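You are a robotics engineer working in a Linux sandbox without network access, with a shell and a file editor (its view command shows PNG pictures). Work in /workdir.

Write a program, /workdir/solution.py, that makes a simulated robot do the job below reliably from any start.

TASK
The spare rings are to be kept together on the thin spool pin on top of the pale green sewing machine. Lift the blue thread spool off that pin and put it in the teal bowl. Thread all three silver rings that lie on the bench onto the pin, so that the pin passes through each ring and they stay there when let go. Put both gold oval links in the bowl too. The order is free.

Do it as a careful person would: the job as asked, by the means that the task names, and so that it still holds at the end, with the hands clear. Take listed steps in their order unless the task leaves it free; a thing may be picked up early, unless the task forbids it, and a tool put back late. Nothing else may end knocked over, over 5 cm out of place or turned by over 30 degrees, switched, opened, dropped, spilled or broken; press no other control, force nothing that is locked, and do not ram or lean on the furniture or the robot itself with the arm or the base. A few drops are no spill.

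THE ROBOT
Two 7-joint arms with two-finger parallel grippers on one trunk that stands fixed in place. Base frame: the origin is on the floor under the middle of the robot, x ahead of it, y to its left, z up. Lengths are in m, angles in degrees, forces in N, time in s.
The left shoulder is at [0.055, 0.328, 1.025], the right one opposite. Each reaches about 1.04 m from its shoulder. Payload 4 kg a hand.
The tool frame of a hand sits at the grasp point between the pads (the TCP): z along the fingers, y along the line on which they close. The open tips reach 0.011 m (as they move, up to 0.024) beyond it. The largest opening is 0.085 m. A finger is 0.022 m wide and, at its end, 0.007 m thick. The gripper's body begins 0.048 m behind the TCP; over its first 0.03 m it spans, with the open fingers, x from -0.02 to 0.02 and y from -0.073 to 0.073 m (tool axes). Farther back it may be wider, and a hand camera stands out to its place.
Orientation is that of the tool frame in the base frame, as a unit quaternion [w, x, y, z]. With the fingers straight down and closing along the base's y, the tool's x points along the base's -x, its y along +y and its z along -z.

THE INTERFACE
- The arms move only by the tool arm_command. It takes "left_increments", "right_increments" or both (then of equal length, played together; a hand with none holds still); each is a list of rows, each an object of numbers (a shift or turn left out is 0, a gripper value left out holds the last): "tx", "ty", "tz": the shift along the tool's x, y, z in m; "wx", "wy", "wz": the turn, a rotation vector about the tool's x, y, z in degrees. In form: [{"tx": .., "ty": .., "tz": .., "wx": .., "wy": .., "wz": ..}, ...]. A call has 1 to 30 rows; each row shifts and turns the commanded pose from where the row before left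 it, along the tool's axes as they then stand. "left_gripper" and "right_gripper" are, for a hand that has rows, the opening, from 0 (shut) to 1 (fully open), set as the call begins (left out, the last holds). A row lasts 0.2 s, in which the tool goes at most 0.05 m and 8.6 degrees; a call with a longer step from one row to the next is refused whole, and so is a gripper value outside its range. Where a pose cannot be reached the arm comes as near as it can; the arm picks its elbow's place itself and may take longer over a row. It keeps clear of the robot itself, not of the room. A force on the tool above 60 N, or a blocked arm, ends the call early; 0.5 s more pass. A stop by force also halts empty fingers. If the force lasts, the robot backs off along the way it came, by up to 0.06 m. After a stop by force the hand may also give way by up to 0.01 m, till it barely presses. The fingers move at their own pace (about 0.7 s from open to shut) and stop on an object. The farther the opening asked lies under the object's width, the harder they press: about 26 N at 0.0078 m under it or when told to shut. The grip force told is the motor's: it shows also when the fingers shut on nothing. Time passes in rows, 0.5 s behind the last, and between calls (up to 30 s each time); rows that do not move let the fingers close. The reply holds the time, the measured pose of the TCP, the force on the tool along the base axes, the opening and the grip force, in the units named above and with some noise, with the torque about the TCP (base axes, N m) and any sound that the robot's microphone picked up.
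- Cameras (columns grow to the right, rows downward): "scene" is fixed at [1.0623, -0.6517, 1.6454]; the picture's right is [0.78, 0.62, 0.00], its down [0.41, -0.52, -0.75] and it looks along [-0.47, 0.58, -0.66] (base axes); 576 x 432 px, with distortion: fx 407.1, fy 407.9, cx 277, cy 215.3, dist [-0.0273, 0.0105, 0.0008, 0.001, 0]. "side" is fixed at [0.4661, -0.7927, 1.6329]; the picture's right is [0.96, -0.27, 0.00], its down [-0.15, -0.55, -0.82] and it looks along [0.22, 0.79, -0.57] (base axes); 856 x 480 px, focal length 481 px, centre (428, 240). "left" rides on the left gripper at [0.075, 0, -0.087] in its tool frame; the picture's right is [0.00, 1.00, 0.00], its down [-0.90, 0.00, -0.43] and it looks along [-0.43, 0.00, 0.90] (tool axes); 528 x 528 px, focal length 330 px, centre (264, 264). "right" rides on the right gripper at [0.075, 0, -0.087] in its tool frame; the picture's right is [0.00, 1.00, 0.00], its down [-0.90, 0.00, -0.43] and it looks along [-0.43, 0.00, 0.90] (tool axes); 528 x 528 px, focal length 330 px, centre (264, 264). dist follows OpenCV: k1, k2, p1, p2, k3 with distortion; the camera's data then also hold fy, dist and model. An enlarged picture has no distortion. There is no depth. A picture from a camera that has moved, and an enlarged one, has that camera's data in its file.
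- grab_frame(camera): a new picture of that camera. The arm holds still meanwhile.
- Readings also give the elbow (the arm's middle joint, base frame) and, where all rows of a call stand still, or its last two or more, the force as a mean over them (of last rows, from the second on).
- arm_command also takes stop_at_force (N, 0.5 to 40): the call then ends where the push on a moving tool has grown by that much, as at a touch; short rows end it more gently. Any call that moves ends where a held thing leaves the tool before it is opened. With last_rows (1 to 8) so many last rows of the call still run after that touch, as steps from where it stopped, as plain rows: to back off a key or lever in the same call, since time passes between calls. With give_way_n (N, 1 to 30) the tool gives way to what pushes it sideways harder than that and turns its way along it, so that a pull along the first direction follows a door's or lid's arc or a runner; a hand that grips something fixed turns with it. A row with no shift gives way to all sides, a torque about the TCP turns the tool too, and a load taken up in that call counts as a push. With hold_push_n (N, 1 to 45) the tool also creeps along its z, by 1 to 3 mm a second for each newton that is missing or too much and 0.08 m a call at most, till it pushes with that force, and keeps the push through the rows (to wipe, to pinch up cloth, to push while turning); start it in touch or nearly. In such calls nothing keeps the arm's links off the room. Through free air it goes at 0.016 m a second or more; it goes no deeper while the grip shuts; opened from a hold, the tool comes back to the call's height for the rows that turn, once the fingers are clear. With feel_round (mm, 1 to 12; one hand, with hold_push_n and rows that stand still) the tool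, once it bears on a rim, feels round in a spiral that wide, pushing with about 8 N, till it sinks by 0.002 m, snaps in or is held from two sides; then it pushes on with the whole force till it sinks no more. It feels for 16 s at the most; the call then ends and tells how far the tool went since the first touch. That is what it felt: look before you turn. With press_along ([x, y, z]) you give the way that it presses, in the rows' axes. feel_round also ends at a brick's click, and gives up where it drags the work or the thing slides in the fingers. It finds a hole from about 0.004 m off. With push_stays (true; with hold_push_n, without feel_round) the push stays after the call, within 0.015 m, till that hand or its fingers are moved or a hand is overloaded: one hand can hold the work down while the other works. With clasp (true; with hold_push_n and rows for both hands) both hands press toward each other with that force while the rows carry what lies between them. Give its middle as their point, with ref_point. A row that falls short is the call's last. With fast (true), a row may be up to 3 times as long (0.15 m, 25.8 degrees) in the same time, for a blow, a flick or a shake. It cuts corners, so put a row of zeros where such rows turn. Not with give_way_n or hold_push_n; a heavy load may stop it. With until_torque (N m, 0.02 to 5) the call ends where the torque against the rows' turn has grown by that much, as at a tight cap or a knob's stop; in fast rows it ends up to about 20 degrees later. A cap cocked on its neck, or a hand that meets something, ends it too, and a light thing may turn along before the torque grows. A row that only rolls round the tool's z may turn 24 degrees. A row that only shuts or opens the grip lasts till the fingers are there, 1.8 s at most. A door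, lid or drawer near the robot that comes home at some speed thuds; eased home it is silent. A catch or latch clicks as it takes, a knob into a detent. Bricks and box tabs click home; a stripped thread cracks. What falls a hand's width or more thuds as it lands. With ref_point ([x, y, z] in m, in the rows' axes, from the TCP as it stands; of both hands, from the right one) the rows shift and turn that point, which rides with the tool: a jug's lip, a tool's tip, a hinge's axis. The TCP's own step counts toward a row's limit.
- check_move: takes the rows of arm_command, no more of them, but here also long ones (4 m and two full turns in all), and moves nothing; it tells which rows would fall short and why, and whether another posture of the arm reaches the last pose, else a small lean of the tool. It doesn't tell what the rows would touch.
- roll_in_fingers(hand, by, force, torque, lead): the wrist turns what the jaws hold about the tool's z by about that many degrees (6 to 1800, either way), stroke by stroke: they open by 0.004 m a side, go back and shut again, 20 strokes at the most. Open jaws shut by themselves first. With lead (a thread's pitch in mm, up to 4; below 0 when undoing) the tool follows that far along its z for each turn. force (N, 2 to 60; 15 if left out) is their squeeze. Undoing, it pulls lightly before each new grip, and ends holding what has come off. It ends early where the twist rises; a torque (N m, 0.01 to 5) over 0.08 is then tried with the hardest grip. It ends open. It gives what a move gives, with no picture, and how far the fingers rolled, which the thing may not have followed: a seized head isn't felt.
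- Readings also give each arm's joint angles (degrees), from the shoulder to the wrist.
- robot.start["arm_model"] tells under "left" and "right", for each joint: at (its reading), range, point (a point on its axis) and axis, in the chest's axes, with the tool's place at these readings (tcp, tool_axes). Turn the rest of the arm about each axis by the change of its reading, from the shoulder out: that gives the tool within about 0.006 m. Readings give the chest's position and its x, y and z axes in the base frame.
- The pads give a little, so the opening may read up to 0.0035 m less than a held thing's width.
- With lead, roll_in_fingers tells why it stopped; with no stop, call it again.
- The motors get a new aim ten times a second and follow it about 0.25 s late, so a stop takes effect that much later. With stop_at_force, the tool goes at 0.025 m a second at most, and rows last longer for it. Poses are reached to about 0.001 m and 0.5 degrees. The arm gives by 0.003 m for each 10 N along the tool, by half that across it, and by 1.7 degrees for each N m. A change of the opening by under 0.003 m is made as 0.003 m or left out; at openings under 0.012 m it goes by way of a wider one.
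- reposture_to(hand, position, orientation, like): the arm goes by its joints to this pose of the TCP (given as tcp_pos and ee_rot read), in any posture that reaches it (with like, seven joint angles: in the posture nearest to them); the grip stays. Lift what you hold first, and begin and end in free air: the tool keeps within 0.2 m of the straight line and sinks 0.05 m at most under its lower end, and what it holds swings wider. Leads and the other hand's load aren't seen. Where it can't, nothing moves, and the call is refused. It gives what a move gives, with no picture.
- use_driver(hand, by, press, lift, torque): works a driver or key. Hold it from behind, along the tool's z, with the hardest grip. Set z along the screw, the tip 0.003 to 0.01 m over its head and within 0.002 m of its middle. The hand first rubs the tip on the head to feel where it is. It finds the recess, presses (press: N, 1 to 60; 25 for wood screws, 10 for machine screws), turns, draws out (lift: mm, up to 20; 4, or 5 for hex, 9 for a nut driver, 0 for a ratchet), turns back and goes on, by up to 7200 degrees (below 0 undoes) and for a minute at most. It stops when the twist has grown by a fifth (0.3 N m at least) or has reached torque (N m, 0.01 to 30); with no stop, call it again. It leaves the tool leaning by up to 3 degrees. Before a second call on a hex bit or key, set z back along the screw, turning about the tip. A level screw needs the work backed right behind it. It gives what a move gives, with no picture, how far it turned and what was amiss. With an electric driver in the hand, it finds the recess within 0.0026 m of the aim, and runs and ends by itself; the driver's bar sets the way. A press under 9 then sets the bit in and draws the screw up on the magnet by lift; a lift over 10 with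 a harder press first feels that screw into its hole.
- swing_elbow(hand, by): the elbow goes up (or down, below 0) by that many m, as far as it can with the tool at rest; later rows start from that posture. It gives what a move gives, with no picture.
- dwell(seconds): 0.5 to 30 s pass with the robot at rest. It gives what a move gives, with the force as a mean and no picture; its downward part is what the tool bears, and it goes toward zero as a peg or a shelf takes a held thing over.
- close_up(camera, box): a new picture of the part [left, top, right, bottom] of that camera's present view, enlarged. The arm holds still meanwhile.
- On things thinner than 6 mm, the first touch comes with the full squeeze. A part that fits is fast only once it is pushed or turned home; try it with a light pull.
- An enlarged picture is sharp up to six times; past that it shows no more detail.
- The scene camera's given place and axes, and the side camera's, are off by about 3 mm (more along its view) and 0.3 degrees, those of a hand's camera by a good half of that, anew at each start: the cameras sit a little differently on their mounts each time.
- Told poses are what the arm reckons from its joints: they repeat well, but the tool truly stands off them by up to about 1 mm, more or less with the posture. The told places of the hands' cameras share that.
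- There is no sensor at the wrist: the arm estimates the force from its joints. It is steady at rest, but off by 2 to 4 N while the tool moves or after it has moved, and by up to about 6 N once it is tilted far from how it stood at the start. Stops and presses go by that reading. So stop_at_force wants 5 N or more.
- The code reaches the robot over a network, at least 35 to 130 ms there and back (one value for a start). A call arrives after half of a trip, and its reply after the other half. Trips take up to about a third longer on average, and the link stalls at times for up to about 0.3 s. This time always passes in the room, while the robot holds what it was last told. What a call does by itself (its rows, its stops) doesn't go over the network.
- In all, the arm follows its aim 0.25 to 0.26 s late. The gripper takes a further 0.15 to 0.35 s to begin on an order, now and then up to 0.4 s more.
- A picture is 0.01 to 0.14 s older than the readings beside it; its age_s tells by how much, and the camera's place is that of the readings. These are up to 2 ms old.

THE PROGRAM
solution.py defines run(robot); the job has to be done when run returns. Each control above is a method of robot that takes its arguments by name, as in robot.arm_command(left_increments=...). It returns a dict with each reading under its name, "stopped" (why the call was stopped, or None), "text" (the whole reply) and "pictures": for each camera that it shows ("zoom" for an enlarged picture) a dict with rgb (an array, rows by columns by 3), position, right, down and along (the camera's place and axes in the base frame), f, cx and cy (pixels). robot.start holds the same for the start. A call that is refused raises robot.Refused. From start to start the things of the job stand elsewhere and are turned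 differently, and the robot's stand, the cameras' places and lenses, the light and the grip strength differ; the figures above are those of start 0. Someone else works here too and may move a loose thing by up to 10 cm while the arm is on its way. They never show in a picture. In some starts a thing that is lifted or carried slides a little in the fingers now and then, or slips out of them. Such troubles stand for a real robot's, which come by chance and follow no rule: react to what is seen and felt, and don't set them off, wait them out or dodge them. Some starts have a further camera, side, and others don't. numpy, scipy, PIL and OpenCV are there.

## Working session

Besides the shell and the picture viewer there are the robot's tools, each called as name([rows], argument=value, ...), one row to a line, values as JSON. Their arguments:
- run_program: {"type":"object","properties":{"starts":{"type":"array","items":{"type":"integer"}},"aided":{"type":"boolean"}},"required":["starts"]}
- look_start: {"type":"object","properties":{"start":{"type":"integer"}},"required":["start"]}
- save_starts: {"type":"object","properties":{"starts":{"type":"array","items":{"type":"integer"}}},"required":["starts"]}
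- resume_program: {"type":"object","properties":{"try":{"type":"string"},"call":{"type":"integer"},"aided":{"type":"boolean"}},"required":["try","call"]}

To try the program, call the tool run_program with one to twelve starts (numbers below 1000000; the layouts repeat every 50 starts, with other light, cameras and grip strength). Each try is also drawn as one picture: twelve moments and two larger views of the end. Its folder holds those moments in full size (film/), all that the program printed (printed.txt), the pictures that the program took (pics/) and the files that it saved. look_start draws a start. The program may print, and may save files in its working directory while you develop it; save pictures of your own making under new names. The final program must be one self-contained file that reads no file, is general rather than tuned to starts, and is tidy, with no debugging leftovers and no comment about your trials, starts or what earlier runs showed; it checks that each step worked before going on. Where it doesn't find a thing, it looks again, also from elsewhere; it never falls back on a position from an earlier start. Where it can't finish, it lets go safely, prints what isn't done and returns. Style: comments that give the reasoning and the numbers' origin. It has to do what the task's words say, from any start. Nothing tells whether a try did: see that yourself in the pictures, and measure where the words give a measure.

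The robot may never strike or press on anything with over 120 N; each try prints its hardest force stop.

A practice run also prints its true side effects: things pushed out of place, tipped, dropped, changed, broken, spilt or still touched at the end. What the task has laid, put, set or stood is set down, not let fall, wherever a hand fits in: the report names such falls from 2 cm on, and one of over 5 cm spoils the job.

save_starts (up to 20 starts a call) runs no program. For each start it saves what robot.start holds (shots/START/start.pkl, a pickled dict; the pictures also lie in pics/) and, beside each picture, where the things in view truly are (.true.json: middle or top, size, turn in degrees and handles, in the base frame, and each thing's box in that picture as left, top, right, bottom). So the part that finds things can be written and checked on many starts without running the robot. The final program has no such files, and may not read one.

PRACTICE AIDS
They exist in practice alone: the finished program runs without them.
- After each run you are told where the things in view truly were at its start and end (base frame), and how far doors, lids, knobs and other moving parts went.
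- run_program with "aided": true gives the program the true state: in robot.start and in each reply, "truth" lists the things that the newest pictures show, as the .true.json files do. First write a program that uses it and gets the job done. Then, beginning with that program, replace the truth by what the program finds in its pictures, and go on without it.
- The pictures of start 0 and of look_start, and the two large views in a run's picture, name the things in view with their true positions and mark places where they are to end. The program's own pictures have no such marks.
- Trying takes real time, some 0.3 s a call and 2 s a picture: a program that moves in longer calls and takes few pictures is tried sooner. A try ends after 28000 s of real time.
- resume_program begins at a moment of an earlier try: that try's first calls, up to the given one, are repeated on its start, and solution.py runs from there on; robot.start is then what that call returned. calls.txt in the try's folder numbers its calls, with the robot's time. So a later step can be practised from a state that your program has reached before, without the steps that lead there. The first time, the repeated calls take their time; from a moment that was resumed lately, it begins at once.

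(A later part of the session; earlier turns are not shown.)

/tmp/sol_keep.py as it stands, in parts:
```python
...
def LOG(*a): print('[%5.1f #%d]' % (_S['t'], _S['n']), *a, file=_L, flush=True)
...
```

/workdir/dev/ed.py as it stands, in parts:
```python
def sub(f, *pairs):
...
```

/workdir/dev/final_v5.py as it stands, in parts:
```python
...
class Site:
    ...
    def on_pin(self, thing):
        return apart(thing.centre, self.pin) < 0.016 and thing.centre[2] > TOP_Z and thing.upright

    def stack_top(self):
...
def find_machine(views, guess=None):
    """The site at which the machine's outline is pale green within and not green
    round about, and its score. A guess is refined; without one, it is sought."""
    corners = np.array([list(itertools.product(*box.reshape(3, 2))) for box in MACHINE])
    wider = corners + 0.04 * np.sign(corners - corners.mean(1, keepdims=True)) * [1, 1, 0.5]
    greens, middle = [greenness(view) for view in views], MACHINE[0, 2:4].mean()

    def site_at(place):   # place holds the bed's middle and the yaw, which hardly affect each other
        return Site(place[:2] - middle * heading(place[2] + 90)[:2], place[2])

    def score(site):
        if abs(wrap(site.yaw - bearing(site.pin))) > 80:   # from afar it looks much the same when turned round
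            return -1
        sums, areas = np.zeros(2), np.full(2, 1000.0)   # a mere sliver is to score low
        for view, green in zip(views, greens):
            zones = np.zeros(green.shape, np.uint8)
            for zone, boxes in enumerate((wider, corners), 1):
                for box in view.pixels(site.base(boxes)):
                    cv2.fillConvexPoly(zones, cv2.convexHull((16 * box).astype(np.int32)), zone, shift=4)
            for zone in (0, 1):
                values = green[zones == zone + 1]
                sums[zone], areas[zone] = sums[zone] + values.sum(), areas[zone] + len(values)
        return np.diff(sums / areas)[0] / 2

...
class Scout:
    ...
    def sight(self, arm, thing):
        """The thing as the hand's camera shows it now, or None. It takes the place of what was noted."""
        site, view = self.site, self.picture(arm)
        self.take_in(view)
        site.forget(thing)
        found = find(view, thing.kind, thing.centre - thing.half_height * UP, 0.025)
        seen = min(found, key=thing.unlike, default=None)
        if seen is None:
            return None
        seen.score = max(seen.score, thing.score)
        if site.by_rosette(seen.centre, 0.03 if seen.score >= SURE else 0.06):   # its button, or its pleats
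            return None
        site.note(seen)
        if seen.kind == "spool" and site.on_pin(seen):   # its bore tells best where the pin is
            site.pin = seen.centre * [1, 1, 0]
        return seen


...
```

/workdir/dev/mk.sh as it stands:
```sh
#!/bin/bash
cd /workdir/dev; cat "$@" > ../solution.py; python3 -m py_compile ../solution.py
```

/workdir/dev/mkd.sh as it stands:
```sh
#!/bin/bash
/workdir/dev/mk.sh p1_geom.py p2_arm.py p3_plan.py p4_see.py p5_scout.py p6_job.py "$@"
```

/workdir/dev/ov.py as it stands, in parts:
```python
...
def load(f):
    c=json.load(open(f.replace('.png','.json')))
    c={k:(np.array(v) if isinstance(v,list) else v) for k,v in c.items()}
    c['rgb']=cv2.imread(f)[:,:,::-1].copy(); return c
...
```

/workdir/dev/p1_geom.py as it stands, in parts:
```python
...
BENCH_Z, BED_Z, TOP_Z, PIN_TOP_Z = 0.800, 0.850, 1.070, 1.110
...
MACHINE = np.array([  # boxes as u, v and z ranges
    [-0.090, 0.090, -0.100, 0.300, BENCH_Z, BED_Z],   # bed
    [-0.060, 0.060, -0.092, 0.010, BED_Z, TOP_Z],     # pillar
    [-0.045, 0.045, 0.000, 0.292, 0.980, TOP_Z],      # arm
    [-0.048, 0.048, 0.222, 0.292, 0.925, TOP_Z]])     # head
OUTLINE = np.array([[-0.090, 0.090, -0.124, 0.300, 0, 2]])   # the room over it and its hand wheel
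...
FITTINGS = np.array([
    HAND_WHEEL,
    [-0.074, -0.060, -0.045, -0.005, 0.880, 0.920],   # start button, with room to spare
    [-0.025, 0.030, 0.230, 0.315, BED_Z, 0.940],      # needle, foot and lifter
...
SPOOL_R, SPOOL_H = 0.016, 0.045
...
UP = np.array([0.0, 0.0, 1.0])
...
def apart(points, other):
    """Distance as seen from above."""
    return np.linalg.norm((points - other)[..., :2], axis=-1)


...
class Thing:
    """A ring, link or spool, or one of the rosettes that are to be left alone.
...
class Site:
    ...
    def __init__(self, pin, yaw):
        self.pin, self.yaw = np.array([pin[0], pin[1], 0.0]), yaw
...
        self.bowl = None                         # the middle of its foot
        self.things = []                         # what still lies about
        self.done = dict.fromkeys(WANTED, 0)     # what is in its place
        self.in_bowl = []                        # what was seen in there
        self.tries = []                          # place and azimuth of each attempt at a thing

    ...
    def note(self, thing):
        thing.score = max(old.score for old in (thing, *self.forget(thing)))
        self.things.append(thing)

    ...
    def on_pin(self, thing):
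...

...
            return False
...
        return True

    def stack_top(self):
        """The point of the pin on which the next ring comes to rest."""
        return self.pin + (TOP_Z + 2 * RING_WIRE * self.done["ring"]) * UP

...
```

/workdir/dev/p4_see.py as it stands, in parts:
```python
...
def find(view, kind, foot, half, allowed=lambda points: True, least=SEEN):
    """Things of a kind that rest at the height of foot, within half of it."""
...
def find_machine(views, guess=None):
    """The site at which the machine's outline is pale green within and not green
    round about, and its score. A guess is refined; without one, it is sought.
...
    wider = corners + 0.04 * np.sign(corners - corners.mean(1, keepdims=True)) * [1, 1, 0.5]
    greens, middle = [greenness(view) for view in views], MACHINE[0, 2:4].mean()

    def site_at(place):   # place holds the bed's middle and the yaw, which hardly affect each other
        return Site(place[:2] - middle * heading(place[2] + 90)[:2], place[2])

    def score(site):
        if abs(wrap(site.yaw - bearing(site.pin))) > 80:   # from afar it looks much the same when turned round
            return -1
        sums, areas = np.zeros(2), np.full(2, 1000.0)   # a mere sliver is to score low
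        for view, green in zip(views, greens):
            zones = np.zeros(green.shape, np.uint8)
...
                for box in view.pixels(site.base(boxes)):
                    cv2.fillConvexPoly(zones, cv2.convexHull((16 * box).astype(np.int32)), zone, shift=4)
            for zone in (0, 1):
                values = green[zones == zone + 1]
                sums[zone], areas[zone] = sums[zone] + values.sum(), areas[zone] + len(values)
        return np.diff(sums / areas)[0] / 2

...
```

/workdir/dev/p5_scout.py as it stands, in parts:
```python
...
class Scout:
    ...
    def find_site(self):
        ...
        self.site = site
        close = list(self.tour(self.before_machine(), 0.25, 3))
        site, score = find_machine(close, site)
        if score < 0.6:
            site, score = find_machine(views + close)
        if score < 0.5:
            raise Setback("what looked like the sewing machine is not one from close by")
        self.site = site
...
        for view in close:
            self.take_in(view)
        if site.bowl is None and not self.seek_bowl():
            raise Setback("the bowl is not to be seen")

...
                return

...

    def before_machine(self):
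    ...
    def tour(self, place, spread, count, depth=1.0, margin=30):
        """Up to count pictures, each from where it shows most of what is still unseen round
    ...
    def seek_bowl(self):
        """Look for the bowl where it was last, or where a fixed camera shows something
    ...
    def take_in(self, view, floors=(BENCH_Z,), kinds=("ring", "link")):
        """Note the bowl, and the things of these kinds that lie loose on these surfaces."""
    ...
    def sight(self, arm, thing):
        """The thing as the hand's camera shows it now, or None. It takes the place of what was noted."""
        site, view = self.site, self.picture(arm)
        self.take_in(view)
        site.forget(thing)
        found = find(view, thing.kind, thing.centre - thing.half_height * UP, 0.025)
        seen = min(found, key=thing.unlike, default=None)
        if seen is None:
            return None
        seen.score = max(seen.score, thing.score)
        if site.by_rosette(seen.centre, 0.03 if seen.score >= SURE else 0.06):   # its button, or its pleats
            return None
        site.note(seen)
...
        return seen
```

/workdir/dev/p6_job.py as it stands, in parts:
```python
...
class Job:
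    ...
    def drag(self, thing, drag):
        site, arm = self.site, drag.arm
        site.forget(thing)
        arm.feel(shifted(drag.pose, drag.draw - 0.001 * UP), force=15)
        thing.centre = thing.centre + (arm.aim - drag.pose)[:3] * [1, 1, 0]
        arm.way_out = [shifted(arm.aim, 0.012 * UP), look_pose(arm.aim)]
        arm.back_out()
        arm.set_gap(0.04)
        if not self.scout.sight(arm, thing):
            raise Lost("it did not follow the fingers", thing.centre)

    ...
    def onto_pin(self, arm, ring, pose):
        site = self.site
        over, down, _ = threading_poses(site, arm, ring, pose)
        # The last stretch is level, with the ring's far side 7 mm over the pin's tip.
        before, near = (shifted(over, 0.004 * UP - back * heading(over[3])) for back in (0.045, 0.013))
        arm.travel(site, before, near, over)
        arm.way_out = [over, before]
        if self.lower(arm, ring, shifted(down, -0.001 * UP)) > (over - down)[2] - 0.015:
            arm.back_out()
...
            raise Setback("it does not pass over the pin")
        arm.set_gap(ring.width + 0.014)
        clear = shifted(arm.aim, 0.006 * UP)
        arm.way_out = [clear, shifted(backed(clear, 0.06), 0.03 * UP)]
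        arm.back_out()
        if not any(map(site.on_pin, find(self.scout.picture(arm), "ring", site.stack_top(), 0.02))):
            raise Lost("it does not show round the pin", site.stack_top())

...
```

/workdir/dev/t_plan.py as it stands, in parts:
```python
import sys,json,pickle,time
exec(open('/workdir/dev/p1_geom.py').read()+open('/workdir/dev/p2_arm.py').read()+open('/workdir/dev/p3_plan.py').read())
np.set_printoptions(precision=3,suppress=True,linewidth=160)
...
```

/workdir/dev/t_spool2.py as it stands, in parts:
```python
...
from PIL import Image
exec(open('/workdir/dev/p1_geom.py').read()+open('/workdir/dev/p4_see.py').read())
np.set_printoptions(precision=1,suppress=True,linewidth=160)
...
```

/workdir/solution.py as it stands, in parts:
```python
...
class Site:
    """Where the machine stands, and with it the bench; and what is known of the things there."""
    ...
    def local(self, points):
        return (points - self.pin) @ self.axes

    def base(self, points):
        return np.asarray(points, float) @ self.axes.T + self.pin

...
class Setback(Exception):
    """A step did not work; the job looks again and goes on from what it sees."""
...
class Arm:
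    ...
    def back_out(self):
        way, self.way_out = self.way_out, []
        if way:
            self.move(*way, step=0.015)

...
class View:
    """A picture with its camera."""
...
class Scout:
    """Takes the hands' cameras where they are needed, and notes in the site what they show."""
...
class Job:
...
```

View /tmp/m.png

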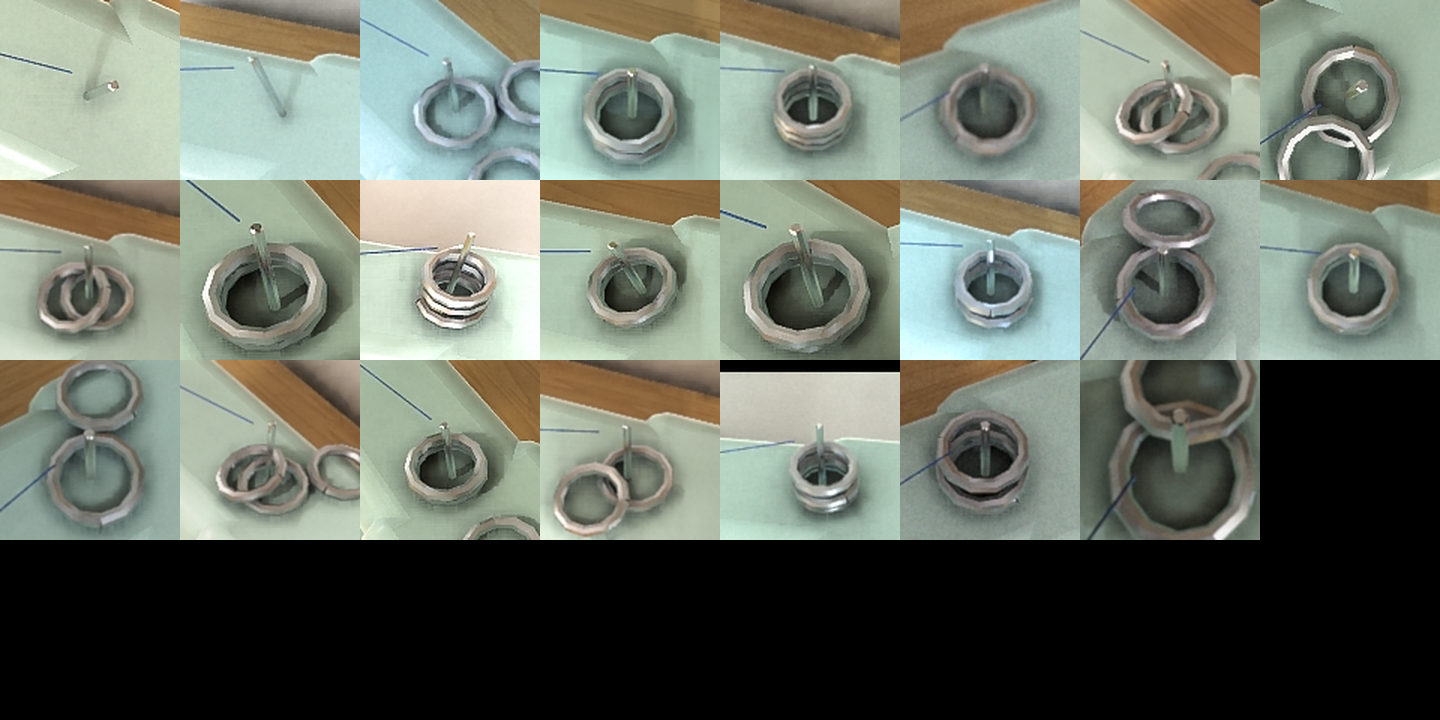

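```bash
cd /workdir/dev && cmp ../solution.py final_v5.py && cat > /tmp/e1.py <<'E'
import sys; sys.path.insert(0,'/workdir/dev')
from ed import sub
sub('/workdir/dev/p1_geom.py',
('''FITTINGS = np.array([
    [-0.045, 0.045, -0.124, -0.092, 0.975, 1.065],    # hand wheel
''','''HAND_WHEEL = np.array([-0.045, 0.045, -0.124, -0.092, 0.975, 1.065])
FITTINGS = np.array([
    HAND_WHEEL,
'''),
('''        self.bowl = None                         # the middle of its foot
''','''        self.pin_seen = False                    # whether the spool on it has shown its place yet
        self.bowl = None                         # the middle of its foot
'''),
('''        return apart(thing.centre, self.pin) < 0.016 and thing.centre[2] > TOP_Z and thing.upright
''','''        """The spool begins there, so it is on the pin wherever it is first seen standing on the machine."""
        near = apart(thing.centre, self.pin) < 0.016 or (thing.kind == "spool" and not self.pin_seen)
        return near and thing.centre[2] > TOP_Z and thing.upright

    def fix_pin(self, thing):
        """If the thing is the spool on the pin, take the pin's place from it. Says whether it is."""
        if thing.kind != "spool" or not self.on_pin(thing):
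            return False
        self.pin, self.pin_seen = thing.centre * [1, 1, 0], True
        return True
'''))
sub('/workdir/dev/p4_see.py',
('''    round about, and its score. A guess is refined; without one, it is sought."""
    corners = np.array([list(itertools.product(*box.reshape(3, 2))) for box in MACHINE])
''','''    round about, and its score. A guess is refined; without one, it is sought.
    The steel hand wheel mirrors both the machine and the wood, and counts for neither."""
    *corners, wheel = (list(itertools.product(*box.reshape(3, 2))) for box in (*MACHINE, HAND_WHEEL))
    corners = np.array(corners)
'''),
('''            for zone, boxes in enumerate((wider, corners), 1):
''','''            for zone, boxes in ((1, wider), (0, [wheel]), (2, corners)):
'''))
sub('/workdir/dev/p5_scout.py',
('''        for view in close:
            self.take_in(view)
        site.note(Thing("spool", site.pin + (TOP_Z + SPOOL_H / 2) * UP, UP))   # as the task says; seen before the grasp
        if site.bowl is None and not self.seek_bowl():
            raise Setback("the bowl is not to be seen")
''','''        self.find_pin(close)
        for view in close:
            self.take_in(view)
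        if site.bowl is None and not self.seek_bowl():
            raise Setback("the bowl is not to be seen")

    def find_pin(self, views):
        """Note the spool, and by it the pin's place, from these views or from further ones.
        It tells that place to 5 mm, and more surely than the machine's outline does."""
        site, foot = self.site, self.site.stack_top()
        site.things = [Thing("spool", foot + SPOOL_H / 2 * UP, UP)]   # where the task says it is
        for view in itertools.chain(views, self.tour(foot, 0.03, 4, depth=0.1, margin=90)):
            spools = find(view, "spool", foot, 0.05, least=0.7)
            if any(map(site.fix_pin, spools)):
                site.things = spools
                return

    def check_site(self):
        """Look at the machine afresh, and follow it if it has moved by more than the 1 cm that its outline tells."""
        site, score = find_machine(list(self.tour(self.site.stack_top(), 0.25, 3)), self.site)
        if score > 0.6 and apart(site.pin, self.site.pin) > 0.01:
            self.site.pin, self.site.yaw = site.pin, site.yaw
'''),
('''        if seen.kind == "spool" and site.on_pin(seen):   # its bore tells best where the pin is
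            site.pin = seen.centre * [1, 1, 0]
''','''        site.fix_pin(seen)   # from this near, to 2 mm
'''))
sub('/workdir/dev/p6_job.py',
('''            raise Setback("it does not pass over the pin")
''','''            arm.back_out()
            self.scout.check_site()
            raise Setback("it does not pass over the pin")
'''))
E
python3 /tmp/e1.py && cat mk.sh && ./mkd.sh && cd .. && awk 'length>120' solution.py && timeout 500 python3 dev/t_site.py solution.py
```

```text
#!/bin/bash
cd /workdir/dev; cat "$@" > ../solution.py; python3 -m py_compile ../solution.py
13 rough [-4.9  9.9] -0.0 0.77 | close [3.1 3.9] 0.3 0.76 | ['-', '-', '[-1.4  1.3] up 0.82']
14 rough [-5.   4.2] -1.7 0.76 | close [ 7.3 -1.5] 0.2 0.93 | ['-', '-', '-']
23 rough [1.2 4.5] -0.5 0.60 | close [0.5 0.5] -0.5 0.88 | ['-', '-', '[-1.1 -0.6] up 0.87']
4 rough [-2.5 -1.4] 0.1 0.79 | close [-7.2  4.6] -3.3 0.74 | ['-', '-', '[0.8 1.6] up 0.83']
6 rough [2.5 0.6] -0.6 0.66 | close [3.  3.1] 0.2 0.75 | ['-', '-', '[-0.6  1.4] up 0.85']
9 rough [-2.5  1.1] 0.0 0.75 | close [1.4 3.6] -0.0 0.86 | ['-', '-', '[1.4 1.5] up 0.84']
715 rough [ 2.3 -5.8] 0.8 0.79 | close [-2.9  2.1] -0.9 0.87 | ['-', '-', '[-2.   1.3] up 0.87']
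716 rough [-1.8  3.4] -0.1 0.73 | close [2.7 0.4] -0.2 0.83 | ['-', '-', '[-5.1 -1.4] up 0.81']
717 rough [-3.8 -9.6] -0.2 0.74 | close [1.3 2.2] -1.3 0.87 | ['-', '-', '[1.  3.2] up 0.85']
718 rough [ 1.3 -4.9] 0.5 0.76 | close [7.7 3.2] -0.5 0.81 | ['-', '-', '[-18.7   0.9] lying 0.60']
719 rough [2.6 6.5] -0.2 0.60 | close [2.3 1.8] 0.4 0.75 | ['-', '-', '[-1.4  0.4] up 0.82']
720 rough [ 6.6 -0.5] 0.3 0.78 | close [ 0.6 -3.3] -0.5 0.88 | ['-', '-', '-']
721 rough [-1.9 -5. ] -0.1 0.77 | close [1.7 0.9] 0.7 0.76 | ['-', '-', '[-2.7 -0.4] up 0.84']
723 rough [ 1.7 -6.5] -0.0 0.79 | close [1.1 2.3] -0.2 0.92 | ['-', '[0.1 1.1] up 0.61', '-']
724 rough [-8.7  3.5] -1.5 0.71 | close [3.  1.5] 0.5 0.70 | ['-', '-', '[-1.2 -0.7] up 0.83']
725 rough [ 1.5 -3.5] 0.6 0.71 | close [ 3.7 -0.3] -0.4 0.78 | ['-', '-', '[-2.6 -0.2] up 0.80']
726 rough [2.2 1.6] 0.4 0.76 | close [ 7.  -4.5] -0.3 0.78 | ['-', '-', '[ 0.4 -4.2] up 0.74']
728 rough [ 4.1 -0.5] 0.3 0.77 | close [ 1.4 -4.1] -0.8 0.87 | ['-', '[-1.6 -3.2] up 0.86', '-']
```

```bash
cd /workdir/dev && cp ../solution.py cand_v6.py && cat > t_rough.py <<'E'
import sys, json, glob, os, importlib.util, numpy as np
from PIL import Image
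np.set_printoptions(precision=1,suppress=True)
sp=importlib.util.spec_from_file_location('m',sys.argv[1]); S=importlib.util.module_from_spec(sp); sys.modules['m']=S; sp.loader.exec_module(S)
def V(f):
    d=json.load(open(f[:-4]+'.json')); d['rgb']=np.array(Image.open(f).convert('RGB')); return S.View(d)
for r in sorted(glob.glob('/workdir/shots/*')):
    n=int(os.path.basename(r)); F=[f for f in (r+'/pics/000_scene.png',r+'/pics/000_side.png') if os.path.exists(f)]
    T=[t for f in glob.glob(r+'/pics/*.true.json') for t in json.load(open(f))['things'] if t['name']=='thread spool']
    if not F or not T: continue
    T=S.Site(T[0]['centre'],T[0]['yaw']+90)
    a,sa=S.find_machine([V(f) for f in F])
    print(n,len(F),'%.1f %.1f %.2f'%(1000*S.apart(a.pin,T.pin),a.yaw-T.yaw,sa),flush=True)
E
nohup python3 t_rough.py cand_v6.py > /tmp/rough.txt 2>&1 &
cd /workdir/dev && cat > x_inj5.py <<'E'


# ---- development only: deliberate errors in the pin's place
_mode = {}
_find_pin = Scout.find_pin
def _fp(s, views):
    true = np.array([t['centre'] for t in s.robot.start['truth'] if t['name'] == 'thread spool'][0]) * [1, 1, 0]
    key = int(round(1000 * sum(t['centre'][0] for t in s.robot.start['truth'] if t['name'] == 'bowl')))
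    _mode.update(true=true, m=MODES.get(key, key % 3))
    print('mode', _mode['m'], 'fit error', (1000 * s.site.local(true)).round(1))
    if _mode['m'] == 0:      # outline off by 28 mm, and the first look fails
        s.site.pin = s.site.base([0.005, -0.028, 0])
        s.site.things = [Thing("spool", s.site.stack_top() + SPOOL_H / 2 * UP, UP)]
    else:                    # outline off by 30 mm, and no close view shows the spool
        s.site.pin = s.site.base([-0.012, 0.028, 0])
        _find_pin(s, [])
        print('pin seen', s.site.pin_seen, (1000 * s.site.local(true)).round(1))
Scout.find_pin = _fp
_bare = Job.pin_is_bare
def _pb(j):
    if not _mode.get('did'):
        _mode['did'] = 1
        print('pin error before rings', (1000 * j.site.local(_mode['true'])).round(1))
        if _mode['m'] == 2: j.site.pin = j.site.base([-0.015, -0.020, 0])
    return _bare(j)
Job.pin_is_bare = _pb
_cs = Scout.check_site
def _c(s):
    _cs(s); print('after check_site', (1000 * s.site.local(_mode['true'])).round(1))
Scout.check_site = _c
E
python3 - <<'E'
import json,glob
m={}
for n,k in ((28,0),(3,0),(23,1),(14,1),(22,2),(20,2)):
    b={tuple(t['centre']) for f in glob.glob('/workdir/shots/%d/pics/*.true.json'%n) for t in json.load(open(f))['things'] if t['name']=='bowl'}
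    m[int(round(1000*list(b)[0][0]))]=k
print(m); open('/workdir/dev/x_inj5.py','a').write('MODES = %r\n'%m)
E
./mkd.sh x_log.py x_inj5.py
```

```text
{320: 0, 577: 0, 358: 1, 658: 1, 337: 2, 681: 2}
```

run_program(starts=[728,3,23,14,22,20], aided=true)

```text
start 728: the program ran to its end; ended at 244 s after 113 calls; force stops 0; side effects: none; picture: runs/060_start728/film.png
truly, at the start (base frame, m): thread spool middle [0.661, 0.661, 1.092], turned -45.0 degrees; bowl middle [0.32, 0.769, 0.831], turned 133.0 degrees; harness ring middle [0.496, 0.617, 0.803], turned -138.0 degrees; spool pin top [0.661, 0.661, 1.07], turned -45.0 degrees; harness ring middle [0.556, 0.26, 0.803], turned 8.0 degrees; harness ring middle [0.739, 0.418, 0.803], turned -47.0 degrees; hook link middle [0.428, 0.723, 0.802], turned -43.0 degrees; hook link middle [0.55, 0.53, 0.802], turned -147.0 degrees; presser foot lifter middle [0.481, 0.851, 0.922], slid to 0.0003 (shut 0.0, open 0.03)
truly, at the end (base frame, m): thread spool middle [0.341, 0.756, 0.831], turned 47.0 degrees; bowl middle [0.32, 0.769, 0.831], turned 133.0 degrees; harness ring middle [0.662, 0.661, 1.073], turned -112.0 degrees; spool pin top [0.661, 0.661, 1.07], turned -45.0 degrees; harness ring middle [0.663, 0.662, 1.085], turned 84.0 degrees; harness ring middle [0.663, 0.661, 1.079], turned -16.0 degrees; hook link middle [0.319, 0.77, 0.811], turned -92.0 degrees; hook link middle [0.322, 0.771, 0.806], turned -78.0 degrees; sewing machine middle [0.59, 0.732, 0.955], turned -45.0 degrees; presser foot lifter middle [0.481, 0.851, 0.922], slid to 0.0003 (shut 0.0, open 0.03); sewing machine hand wheel middle [0.739, 0.584, 1.02], turned to -0.0 degrees (shut 0.0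, open 360.0); sewing machine start button middle [0.634, 0.599, 0.9], slid to -0.0 (shut 0.0, open 0.003)
truly, parts that move: presser foot lifter slides from 0 (shut) to 30 (open) mm: 0.3 at the start, 0.3 to 0.3 on the way, 0.3 at the end; sewing machine hand wheel turns from 0 (shut) to 360 (open) degrees: -0 at the start, -0 to -0 on the way, -0 at the end; sewing machine start button slides from 0 (shut) to 3 (open) mm: -0 at the start, -0 to -0 on the way, -0 at the end; ribbon drawer slides from 0 (shut) to 340 (open) mm: 0 at the start, 0 to 0 on the way, 0 at the end; bells drawer slides from 0 (shut) to 120 (open) mm: 0 at the start, 0 to 0 on the way, 0 at the end; snaps drawer slides from 0 (shut) to 120 (open) mm: 0 at the start, 0 to 0 on the way, 0 at the end
mode 0 fit error [-1.7  1.1  0. ]
spool: it lies otherwise than was thought
pin error before rings [0.2 0.8 0. ]
Done: spool and links in the bowl, rings on the pin.

start 3: the program ran to its end; ended at 363 s after 132 calls; force stops 0; side effects: none; picture: runs/060_start3/film.png
truly, at the start (base frame, m): thread spool middle [0.885, -0.1, 1.092], turned -90.0 degrees; bowl middle [0.577, 0.197, 0.831], turned 44.0 degrees; harness ring middle [0.525, -0.054, 0.803], turned -92.0 degrees; spool pin top [0.885, -0.1, 1.07], turned -90.0 degrees; harness ring middle [0.545, -0.133, 0.803], turned -106.0 degrees; harness ring middle [0.733, -0.281, 0.803], turned -78.0 degrees; hook link middle [0.727, -0.068, 0.802], turned 21.0 degrees; hook link middle [0.558, 0.021, 0.802], turned 121.0 degrees
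truly, at the end (base frame, m): thread spool middle [0.574, 0.208, 0.828], turned 15.0 degrees; bowl middle [0.577, 0.197, 0.831], turned 44.0 degrees; harness ring middle [0.884, -0.1, 1.085], turned 133.0 degrees; spool pin top [0.885, -0.1, 1.07], turned -90.0 degrees; harness ring middle [0.883, -0.099, 1.073], turned -152.0 degrees; harness ring middle [0.884, -0.098, 1.079], turned -66.0 degrees; hook link middle [0.578, 0.195, 0.811], turned 104.0 degrees; hook link middle [0.578, 0.197, 0.806], turned 91.0 degrees
truly, parts that move: sewing machine start button slides from 0 (shut) to 3 (open) mm: -0 at the start, -0 to -0 on the way, -0 at the end; ribbon drawer slides from 0 (shut) to 340 (open) mm: 0 at the start, 0 to 0 on the way, 0 at the end; presser foot lifter slides from 0 (shut) to 30 (open) mm: 0.3 at the start, 0.3 to 0.3 on the way, 0.3 at the end; sewing machine hand wheel turns from 0 (shut) to 360 (open) degrees: -0 at the start, -0 to -0 on the way, -0 at the end; bells drawer slides from 0 (shut) to 120 (open) mm: 0 at the start, 0 to 0 on the way, 0 at the end
mode 0 fit error [ 2.4 -3.2  0. ]
link: it slipped out of the fingers just over its place
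spool: it lies otherwise than was thought
pin error before rings [ 0.8 -0.2  0. ]
ring: it slipped out of the fingers
Done: spool and links in the bowl, rings on the pin.

start 23: the program ran to its end; ended at 438 s after 175 calls; force stops 0; side effects: none; picture: runs/060_start23/film.png
truly, at the start (base frame, m): thread spool middle [0.696, 0.555, 1.092], turned -45.0 degrees; bowl middle [0.358, 0.581, 0.831], turned -134.0 degrees; harness ring middle [0.518, 0.545, 0.803], turned 60.0 degrees; spool pin top [0.696, 0.555, 1.07], turned -45.0 degrees; harness ring middle [0.757, 0.378, 0.803], turned -16.0 degrees; harness ring middle [0.641, 0.209, 0.803], turned -28.0 degrees; hook link middle [0.644, 0.438, 0.802], turned 148.0 degrees; hook link middle [0.47, 0.327, 0.802], turned 148.0 degrees; sewing machine start button middle [0.67, 0.493, 0.9], slid to -0.0 (shut 0.0, open 0.003); sewing machine middle [0.626, 0.626, 0.955], turned -45.0 degrees; sewing machine hand wheel middle [0.774, 0.478, 1.02], turned to -0.0 degrees (shut 0.0, open 360.0)
truly, at the end (base frame, m): thread spool middle [0.364, 0.565, 0.835], turned 25.0 degrees; bowl middle [0.358, 0.581, 0.831], turned -134.0 degrees; harness ring middle [0.696, 0.554, 1.073], turned 13.0 degrees; spool pin top [0.696, 0.555, 1.07], turned -45.0 degrees; harness ring middle [0.696, 0.556, 1.085], turned -120.0 degrees; harness ring middle [0.699, 0.556, 1.079], turned 13.0 degrees; hook link middle [0.359, 0.584, 0.806], turned -83.0 degrees; hook link middle [0.362, 0.577, 0.811], turned -75.0 degrees; presser foot lifter middle [0.516, 0.745, 0.922], slid to 0.0003 (shut 0.0, open 0.03); sewing machine middle [0.626, 0.626, 0.955], turned -45.0 degrees; sewing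 machine start button middle [0.67, 0.493, 0.9], slid to -0.0 (shut 0.0, open 0.003); sewing machine hand wheel middle [0.774, 0.478, 1.02], turned to -0.0 degrees (shut 0.0, open 360.0)
truly, parts that move: sewing machine start button slides from 0 (shut) to 3 (open) mm: -0 at the start, -0 to -0 on the way, -0 at the end; sewing machine hand wheel turns from 0 (shut) to 360 (open) degrees: -0 at the start, -0 to -0 on the way, -0 at the end; presser foot lifter slides from 0 (shut) to 30 (open) mm: 0.3 at the start, 0.3 to 0.3 on the way, 0.3 at the end; ribbon drawer slides from 0 (shut) to 340 (open) mm: 0 at the start, 0 to 0 on the way, 0 at the end; bells drawer slides from 0 (shut) to 120 (open) mm: 0 at the start, 0 to 0 on the way, 0 at the end; snaps drawer slides from 0 (shut) to 120 (open) mm: 0 at the start, 0 to 0 on the way, 0 at the end
mode 1 fit error [-2.  -0.8  0. ]
pin seen True [0.1 0.9 0. ]
link: it is not where it was seen
link: it slipped out of the fingers
pin error before rings [0.6 0.5 0. ]
ring: the left arm cannot take its posture: it found no way there; nothing moved
ring: it slipped out of the fingers
Done: spool and links in the bowl, rings on the pin.

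start 14: the program ran to its end; ended at 332 s after 143 calls; force stops 0; side effects: none; picture: runs/060_start14/film.png
truly, at the start (base frame, m): thread spool middle [0.935, 0.0, 1.092], turned -90.0 degrees; bowl middle [0.658, 0.301, 0.831], turned 177.0 degrees; harness ring middle [0.79, 0.02, 0.803], turned 160.0 degrees; spool pin top [0.935, 0.0, 1.07], turned -90.0 degrees; harness ring middle [0.826, -0.204, 0.803], turned 174.0 degrees; harness ring middle [0.643, 0.016, 0.803], turned 150.0 degrees; hook link middle [0.752, -0.122, 0.802], turned 149.0 degrees; hook link middle [0.716, 0.196, 0.802], turned -1.0 degrees
truly, at the end (base frame, m): thread spool middle [0.65, 0.297, 0.827], turned -2.0 degrees; bowl middle [0.658, 0.301, 0.831], turned 177.0 degrees; harness ring middle [0.933, 0.001, 1.073], turned 155.0 degrees; spool pin top [0.935, 0.0, 1.07], turned -90.0 degrees; harness ring middle [0.932, 0.0, 1.085], turned -178.0 degrees; harness ring middle [0.935, 0.0, 1.079], turned 138.0 degrees; hook link middle [0.658, 0.306, 0.806], turned -85.0 degrees; hook link middle [0.653, 0.294, 0.809], turned 113.0 degrees
truly, parts that move: sewing machine start button slides from 0 (shut) to 3 (open) mm: -0 at the start, -0 to -0 on the way, -0 at the end; sewing machine hand wheel turns from 0 (shut) to 360 (open) degrees: -0 at the start, -0 to -0 on the way, -0 at the end; ribbon drawer slides from 0 (shut) to 340 (open) mm: 0 at the start, 0 to 0 on the way, 0 at the end; presser foot lifter slides from 0 (shut) to 30 (open) mm: 0.3 at the start, 0.3 to 0.3 on the way, 0.3 at the end; bells drawer slides from 0 (shut) to 120 (open) mm: 0 at the start, 0 to 0 on the way, 0 at the end
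mode 1 fit error [-5.5  0.8  0. ]
pin seen True [ 1.6 -0.1  0. ]
link: it is not where it was seen
pin error before rings [0.9 0.4 0. ]
ring: it slipped out of the fingers
Done: spool and links in the bowl, rings on the pin.

start 22: the program ran to its end; ended at 370 s after 143 calls; force stops 0; side effects: none; picture: runs/060_start22/film.png
truly, at the start (base frame, m): thread spool middle [0.661, 0.59, 1.092], turned -45.0 degrees; bowl middle [0.337, 0.573, 0.831], turned -56.0 degrees; harness ring middle [0.776, 0.47, 0.803], turned -164.0 degrees; spool pin top [0.661, 0.59, 1.07], turned -45.0 degrees; harness ring middle [0.827, 0.402, 0.803], turned -92.0 degrees; harness ring middle [0.588, 0.404, 0.803], turned -38.0 degrees; hook link middle [0.482, 0.384, 0.802], turned 160.0 degrees; hook link middle [0.41, 0.343, 0.802], turned -132.0 degrees; presser foot lifter middle [0.481, 0.78, 0.922], slid to 0.0003 (shut 0.0, open 0.03)
truly, at the end (base frame, m): thread spool middle [0.353, 0.555, 0.833], turned 27.0 degrees; bowl middle [0.337, 0.572, 0.831], turned -57.0 degrees; harness ring middle [0.658, 0.595, 1.079], turned 167.0 degrees; spool pin top [0.661, 0.59, 1.07], turned -45.0 degrees; harness ring middle [0.658, 0.594, 1.073], turned -74.0 degrees; harness ring middle [0.66, 0.596, 1.085], turned -77.0 degrees; hook link middle [0.339, 0.569, 0.806], turned -61.0 degrees; hook link middle [0.337, 0.573, 0.811], turned -98.0 degrees; sewing machine middle [0.59, 0.661, 0.955], turned -45.0 degrees; sewing machine start button middle [0.634, 0.528, 0.9], slid to -0.0 (shut 0.0, open 0.003); sewing machine hand wheel middle [0.739, 0.513, 1.02], turned to -0.0 degrees (shut 0.0, open 360.0)
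truly, parts that move: presser foot lifter slides from 0 (shut) to 30 (open) mm: 0.3 at the start, 0.3 to 0.3 on the way, 0.3 at the end; sewing machine hand wheel turns from 0 (shut) to 360 (open) degrees: -0 at the start, -0 to -0 on the way, -0 at the end; ribbon drawer slides from 0 (shut) to 340 (open) mm: 0 at the start, 0 to 0 on the way, 0 at the end; sewing machine start button slides from 0 (shut) to 3 (open) mm: -0 at the start, -0 to -0 on the way, -0 at the end; bells drawer slides from 0 (shut) to 120 (open) mm: 0 at the start, 0 to 0 on the way, 0 at the end; snaps drawer slides from 0 (shut) to 120 (open) mm: 0 at the start, 0 to 0 on the way, 0 at the end
mode 2 fit error [-2.4 -0.3  0. ]
pin seen True [ 0.7 -0.4  0. ]
pin error before rings [ 0.4 -0.3  0. ]
after check_site [-1.1 -5.5  0. ]
ring: it does not pass over the pin
ring: it had to be laid down on the way
ring: it is not where it was seen
Done: spool and links in the bowl, rings on the pin.

start 20: the program ran to its end; ended at 346 s after 143 calls; force stops 0; side effects: none; picture: runs/060_start20/film.png
truly, at the start (base frame, m): thread spool middle [0.885, 0.0, 1.092], turned -90.0 degrees; bowl middle [0.681, 0.292, 0.831], turned 49.0 degrees; harness ring middle [0.555, -0.189, 0.803], turned 15.0 degrees; spool pin top [0.885, 0.0, 1.07], turned -90.0 degrees; harness ring middle [0.654, -0.116, 0.803], turned -135.0 degrees; harness ring middle [0.58, 0.005, 0.803], turned 42.0 degrees; hook link middle [0.549, -0.119, 0.802], turned -51.0 degrees; hook link middle [0.545, 0.217, 0.802], turned 76.0 degrees
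truly, at the end (base frame, m): thread spool middle [0.682, 0.295, 0.828], turned -32.0 degrees; bowl middle [0.681, 0.292, 0.831], turned 49.0 degrees; harness ring middle [0.886, 0.012, 1.084], turned 86.0 degrees; spool pin top [0.885, 0.0, 1.07], turned -90.0 degrees; harness ring middle [0.889, 0.001, 1.073], turned -121.0 degrees; harness ring middle [0.887, -0.001, 1.079], turned 62.0 degrees; hook link middle [0.677, 0.289, 0.806], turned 56.0 degrees; hook link middle [0.684, 0.292, 0.811], turned 40.0 degrees
truly, parts that move: sewing machine start button slides from 0 (shut) to 3 (open) mm: -0 at the start, -0 to -0 on the way, -0 at the end; sewing machine hand wheel turns from 0 (shut) to 360 (open) degrees: -0 at the start, -0 to -0 on the way, -0 at the end; ribbon drawer slides from 0 (shut) to 340 (open) mm: 0 at the start, 0 to 0 on the way, 0 at the end; presser foot lifter slides from 0 (shut) to 30 (open) mm: 0.3 at the start, 0.3 to 0.3 on the way, 0.3 at the end; bells drawer slides from 0 (shut) to 120 (open) mm: 0 at the start, 0 to 0 on the way, 0 at the end; felt drawer slides from 0 (shut) to 340 (open) mm: 0 at the start, 0 to 0 on the way, 0 at the end
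mode 2 fit error [-5.7 -0.6  0. ]
pin seen True [0.5 0.1 0. ]
pin error before rings [-0.2  0.9  0. ]
after check_site [-4.4 -1.7  0. ]
ring: it does not pass over the pin
ring: it had to be laid down on the way
ring: it slipped out of the fingers
ring: it slipped out of the fingers just over its place
Done: spool and links in the bowl, rings on the pin.
```

```bash
cd /workdir && dev/mkd.sh && cmp solution.py dev/cand_v6.py && echo clean; wc -l /tmp/rough.txt; sort -k3 -n -r /tmp/rough.txt | head -8; echo; sort -k5 -n /tmp/rough.txt | head -8; for r in 23 14 22; do echo "== $r"; grep -n -B7 -A3 "not where it was seen" runs/060_start$r/log.txt | cut -c1-260 | grep -v camera_place | head -16; done; echo; grep -n -B6 -A12 "cannot take its posture" runs/060_start23/log.txt | cut -c1-240 | head -50
```

```text
clean
120 /tmp/rough.txt
8022 2 16.5 0.6 0.60
11 2 13.8 -1.7 0.56
9022 2 13.0 -1.0 0.63
7039 2 11.4 -0.9 0.76
7 2 11.2 -0.5 0.62
13 2 11.1 -0.0 0.77
8028 2 10.7 -1.0 0.53
7028 2 10.5 0.3 0.77

2 2 3.9 -2.1 0.53
8028 2 10.7 -1.0 0.53
11 2 13.8 -1.7 0.56
9028 2 2.3 -0.7 0.58
6028 2 6.1 -1.3 0.59
23 2 4.7 -0.5 0.60
3003 2 9.0 -0.2 0.60
7043 2 1.3 0.0 0.60
== 23
34-[ 51.7 #17]  take_in spool [0.697 0.554 1.092] up 0.87 | ring [0.519 0.546 0.803] up 0.87 | ring [0.758 0.38  0.803] up 0.86 | ring [0.642 0.208 0.803] up 0.87 | link [0.644 0.438 0.802] yaw 145 0.83 | link [0.47  0.327 0.802] yaw 149 0.88
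35-[ 51.7 #17]  sight link [0.47  0.327 0.802] yaw 149 0.88 err [-0.2 -0.3  0. ]
37-[ 53.6 #19]  picture left [  0.462   0.333   0.84  -36.195  35.851] gap 0.0408 F [-0.2, 1.1, -3.2] q [-66  48 -63 136 -66 -13 126]
38-[ 53.6 #19]  see_bowl (False, array([0.3607, 0.5793, 0.8   ]))
39-[ 53.6 #19]  take_in spool [0.697 0.554 1.092] up 0.87 | ring [0.519 0.546 0.803] up 0.87 | ring [0.758 0.38  0.803] up 0.86 | ring [0.642 0.208 0.803] up 0.87 | link [0.644 0.438 0.802] yaw 145 0.83 | link [0.47  0.327 0.802] yaw 149 0.88
40-[ 53.6 #19]  sight None 
41:[ 53.6 #19] !! correct Lost it is not where it was seen [0.4698 0.3267 0.802 ]
42-[ 55.6 #20]  route [[-0.13, 0.25, 1.2]]
43-[ 59.1 #21] search ('link', (array([0.4698, 0.3267, 0.802 ]), False))
44-[ 59.1 #21]  route [[-0.35, -0.05, 1.08]]
== 14
31-[ 43.7 #14]  take_in spool [0.933 0.    1.092] up 0.79 | ring [0.79  0.019 0.803] up 0.86 | ring [0.643 0.015 0.803] up 0.86 | link [0.715 0.195 0.802] yaw 0 0.82 | ring [ 0.826 -0.204  0.803] up 0.85 | link [ 0.752 -0.122  0.802] yaw 149 0.87
32-[ 43.7 #14]  sight link [ 0.752 -0.122  0.802] yaw 149 0.87 err [-0.4  0.2  0. ]
34-[ 46.5 #16]  picture left [  0.74   -0.115   0.839 -30.929  39.533] gap 0.0412 F [0.1, -0.9, -0.7] q [ 33  57  -1  66   9  17 -11]
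35-[ 46.5 #16]  see_bowl (False, array([0.6569, 0.2994, 0.8   ]))
36-[ 46.5 #16]  take_in spool [0.933 0.    1.092] up 0.79 | ring [0.79  0.019 0.803] up 0.86 | ring [0.643 0.015 0.803] up 0.86 | link [0.715 0.195 0.802] yaw 0 0.82 | link [ 0.752 -0.122  0.802] yaw 149 0.87 | ring [ 0.826 -0.205  0.803] up 0.86 | link [ 0.84
37-[ 46.5 #16]  sight None 
38:[ 46.5 #16] !! correct Lost it is not where it was seen [ 0.7516 -0.1218  0.802 ]
39-[ 48.7 #17] put_away link [ 0.847 -0.125  0.802] yaw 143 0.89
40-[ 48.7 #17]  choose_grasp None
41-[ 48.7 #17]  choose_drag right [ 0.846 -0.136  0.825 54.601 44.   ] open 0.000 cost 1.0 [-0.069 -0.04   0.   ]
== 22
202-[311.0 #115]  take_in ring [0.657 0.338 0.803] up 0.87
203-[311.0 #115]  sight ring [0.657 0.338 0.803] up 0.87 err [ 1.5 -0.6  0. ]
205-[313.1 #117]  picture left [ 0.644  0.341  0.837 -9.056 44.331] gap 0.0580 F [-1.9, -1.1, 1.0] q [-26  42 -26 120  -7 -22  29]
206-[313.1 #117]  see_bowl (False, array([0.3381, 0.571 , 0.8   ]))
207-[313.1 #117]  take_in ring [0.657 0.338 0.803] up 0.87
208-[313.1 #117]  sight None 
209:[313.1 #117] !! correct Lost it is not where it was seen [0.6575 0.3384 0.803 ]
210-[315.3 #118] search ('ring', (array([0.6575, 0.3384, 0.803 ]), False))
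211-[315.3 #118]  route [[-0.25, -0.15, 1.08]]

192-[251.2 #102]  set_gap 0.0550 -> 0.0553
193-[253.3 #104]  camera_place (array([ 75.2,   0.8, -87.7]), 0.65)
194-[253.3 #104]  picture left [ 0.65   0.537  1.173 19.163 43.984] gap 0.0553 F [2.2, 2.8, -1.7] q [  30   25   76   85  133  -50 -145]
195-[253.3 #104]  put_away {'link': 2, 'spool': 1, 'ring': 1}
196-[253.3 #104]  route [[-0.13, 0.25, 1.2]]
197-[255.5 #105] take_posture left [ 0.429  0.638  1.201 39.591 12.158] gap 0.0553 F [0.4, 0.8, -2.1] q [   4   26   80   63  147  -99 -155]
198:[255.5 #105] !! take_posture Stuck the left arm cannot take its posture: it found no way there; nothing moved 
199-[257.5 #106] take_posture left [ 0.521  0.716  1.201 39.477 49.793] gap 0.0553 F [1.5, 1.8, -2.6] q [  22   18   85   92  135  -42 -143]
200:[257.5 #106] !! take_posture Stuck the left arm cannot take its posture: it found no way there; nothing moved 
201-[257.5 #106]  route [[-0.13, 0.25, 1.2]]
202-[259.8 #107] take_posture left [ 0.429  0.639  1.201 39.71  11.832] gap 0.0553 F [-0.4, 0.6, -1.9] q [   3   27   80   62  147 -100 -155]
203-[273.2 #108]  take_posture left [ 0.428  0.639  1.2   39.862 12.345] gap 0.0553 F [1.6, 1.0, -1.4] q [-38  15   4  62  -1  91   1]
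204-[273.2 #108] put_away ring [0.642 0.208 0.803] up 0.87
205-[273.2 #108]  choose_grasp left [  0.636   0.211   0.824 -21.836  44.   ] open 0.057 cost 0.0 
206-[273.2 #108]  route [[-0.3, -0.16, 0.91]]
207-[277.0 #110]  camera_place (array([ 74.9,   0.7, -87.1]), 0.65)
208-[277.0 #110]  picture left [  0.591   0.229   0.91  -21.646  44.085] gap 0.0580 F [0.1, 1.7, -1.9] q [-18  28 -29 125  -2 -13  21]
209-[277.0 #110]  see_bowl (False, array([0.3576, 0.5813, 0.8   ]))
210-[277.0 #110]  take_in ring [0.759 0.378 0.803] up 0.87 | ring [0.641 0.208 0.803] up 0.88
211-[277.0 #110]  sight ring [0.641 0.208 0.803] up 0.87 err [-0.1 -0.9  0. ]
212-[279.0 #112]  camera_place (array([ 74.9,   0.7, -87.2]), 0.64)
```

```bash
cd /workdir && cmp solution.py dev/cand_v6.py && cp solution.py dev/final_v6.py && grep -c "truth\|LOG(" solution.py; python3 -m pyflakes solution.py 2>&1 | head; diff dev/final_v5.py solution.py | head -120; head -30 dev/x_bowl.py
```

```text
0
python3.13: No module named pyflakes
26a27
> HAND_WHEEL = np.array([-0.045, 0.045, -0.124, -0.092, 0.975, 1.065])
28c29
<     [-0.045, 0.045, -0.124, -0.092, 0.975, 1.065],    # hand wheel
---
>     HAND_WHEEL,
216a218
>         self.pin_seen = False                    # whether the spool on it has shown its place yet
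248c250,259
<         return apart(thing.centre, self.pin) < 0.016 and thing.centre[2] > TOP_Z and thing.upright
---
>         """The spool begins there, so it is on the pin wherever it is first seen standing on the machine."""
>         near = apart(thing.centre, self.pin) < 0.016 or (thing.kind == "spool" and not self.pin_seen)
>         return near and thing.centre[2] > TOP_Z and thing.upright
> 
>     def fix_pin(self, thing):
>         """If the thing is the spool on the pin, take the pin's place from it. Says whether it is."""
>         if thing.kind != "spool" or not self.on_pin(thing):
>             return False
>         self.pin, self.pin_seen = thing.centre * [1, 1, 0], True
>         return True
1094,1095c1105,1108
<     round about, and its score. A guess is refined; without one, it is sought."""
<     corners = np.array([list(itertools.product(*box.reshape(3, 2))) for box in MACHINE])
---
>     round about, and its score. A guess is refined; without one, it is sought.
>     The steel hand wheel mirrors both the machine and the wood, and counts for neither."""
>     *corners, wheel = (list(itertools.product(*box.reshape(3, 2))) for box in (*MACHINE, HAND_WHEEL))
>     corners = np.array(corners)
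1108c1121
<             for zone, boxes in enumerate((wider, corners), 1):
---
>             for zone, boxes in ((1, wider), (0, [wheel]), (2, corners)):
1183a1197
>         self.find_pin(close)
1186d1199
<         site.note(Thing("spool", site.pin + (TOP_Z + SPOOL_H / 2) * UP, UP))   # as the task says; seen before the grasp
1189a1203,1219
>     def find_pin(self, views):
>         """Note the spool, and by it the pin's place, from these views or from further ones.
>         It tells that place to 5 mm, and more surely than the machine's outline does."""
>         site, foot = self.site, self.site.stack_top()
>         site.things = [Thing("spool", foot + SPOOL_H / 2 * UP, UP)]   # where the task says it is
>         for view in itertools.chain(views, self.tour(foot, 0.03, 4, depth=0.1, margin=90)):
>             spools = find(view, "spool", foot, 0.05, least=0.7)
>             if any(map(site.fix_pin, spools)):
>                 site.things = spools
>                 return
> 
>     def check_site(self):
>         """Look at the machine afresh, and follow it if it has moved by more than the 1 cm that its outline tells."""
>         site, score = find_machine(list(self.tour(self.site.stack_top(), 0.25, 3)), self.site)
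>         if score > 0.6 and apart(site.pin, self.site.pin) > 0.01:
>             self.site.pin, self.site.yaw = site.pin, site.yaw
> 
1307,1308c1337
<         if seen.kind == "spool" and site.on_pin(seen):   # its bore tells best where the pin is
<             site.pin = seen.centre * [1, 1, 0]
---
>         site.fix_pin(seen)   # from this near, to 2 mm
1532a1562,1563
>             arm.back_out()
>             self.scout.check_site()

def truth(name):
    return [x for x in _S['truth'] if x['name'] == name]
def run(robot):
    robot = Proxy(robot); rng = np.random.default_rng(1)
    job = Job(robot); job.scout.find_site(); site = job.site
    job.put_away(max((t for t in site.things if t.kind == 'link'), key=lambda t: t.score))
    tips = np.array([[0, 0, 0.03, 0.004]])
    arm, pose0, cost = min(((arm, *bowl_release(site, arm, tips, 0.04)) for arm in job.arms), key=lambda x: x[2])
    def look(az):
        arm.travel(site, pose_for(site.bowl + 0.085 * UP, az, 10.0, (0, 0, 0.024)), gap=0.04)
        view = job.scout.picture(arm); job.scout.see_bowl(view)
        return job.scout.in_bowl(view, 'link')
    az = pose0[3]
    for n, (mode, cap, press, under) in enumerate(TRIALS):
      try:
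        link = look(az)
        if link is None: print('no link'); continue
        f = arm.facing(site.bowl); az = f + wrap(bearing(link.axis) - f, 180)
        link = look(az) or link
        az = f + wrap(bearing(link.axis) - f, 180)
        off = link.centre - site.bowl; oa, os_ = off @ heading(az), off @ heading(az + 90)
        width, opening, side = (0.025, 0.031, 0) if mode == 'out' else (0.004, 0.013, -np.sign(os_) * LINK_B)
        tilt, ahead = grid(np.arange(0, cap + 1, 2), (0.0015, 0.005, 0.009) if cap > 12 else (-0.004,))
        corner = link.centre - LINK_WIRE * UP + ahead[:, None] * heading(az) + side * heading(az + 90)
        P = pose_for(corner, az + 0 * tilt, tilt, (-0.011, 0, tip_reach(width)))
        B = hand_balls(opening); B = B[B[:, 2] < -0.005]
        room = (bowl_distance(to_base(P, B[:, :3]), site.bowl) - B[:, 3]).min(-1)
        i = np.argmax(np.minimum(room - 0.001, 0) * 1e4 + tilt - ahead * 300); p = P[i]
        arm.set_gap(opening)
```

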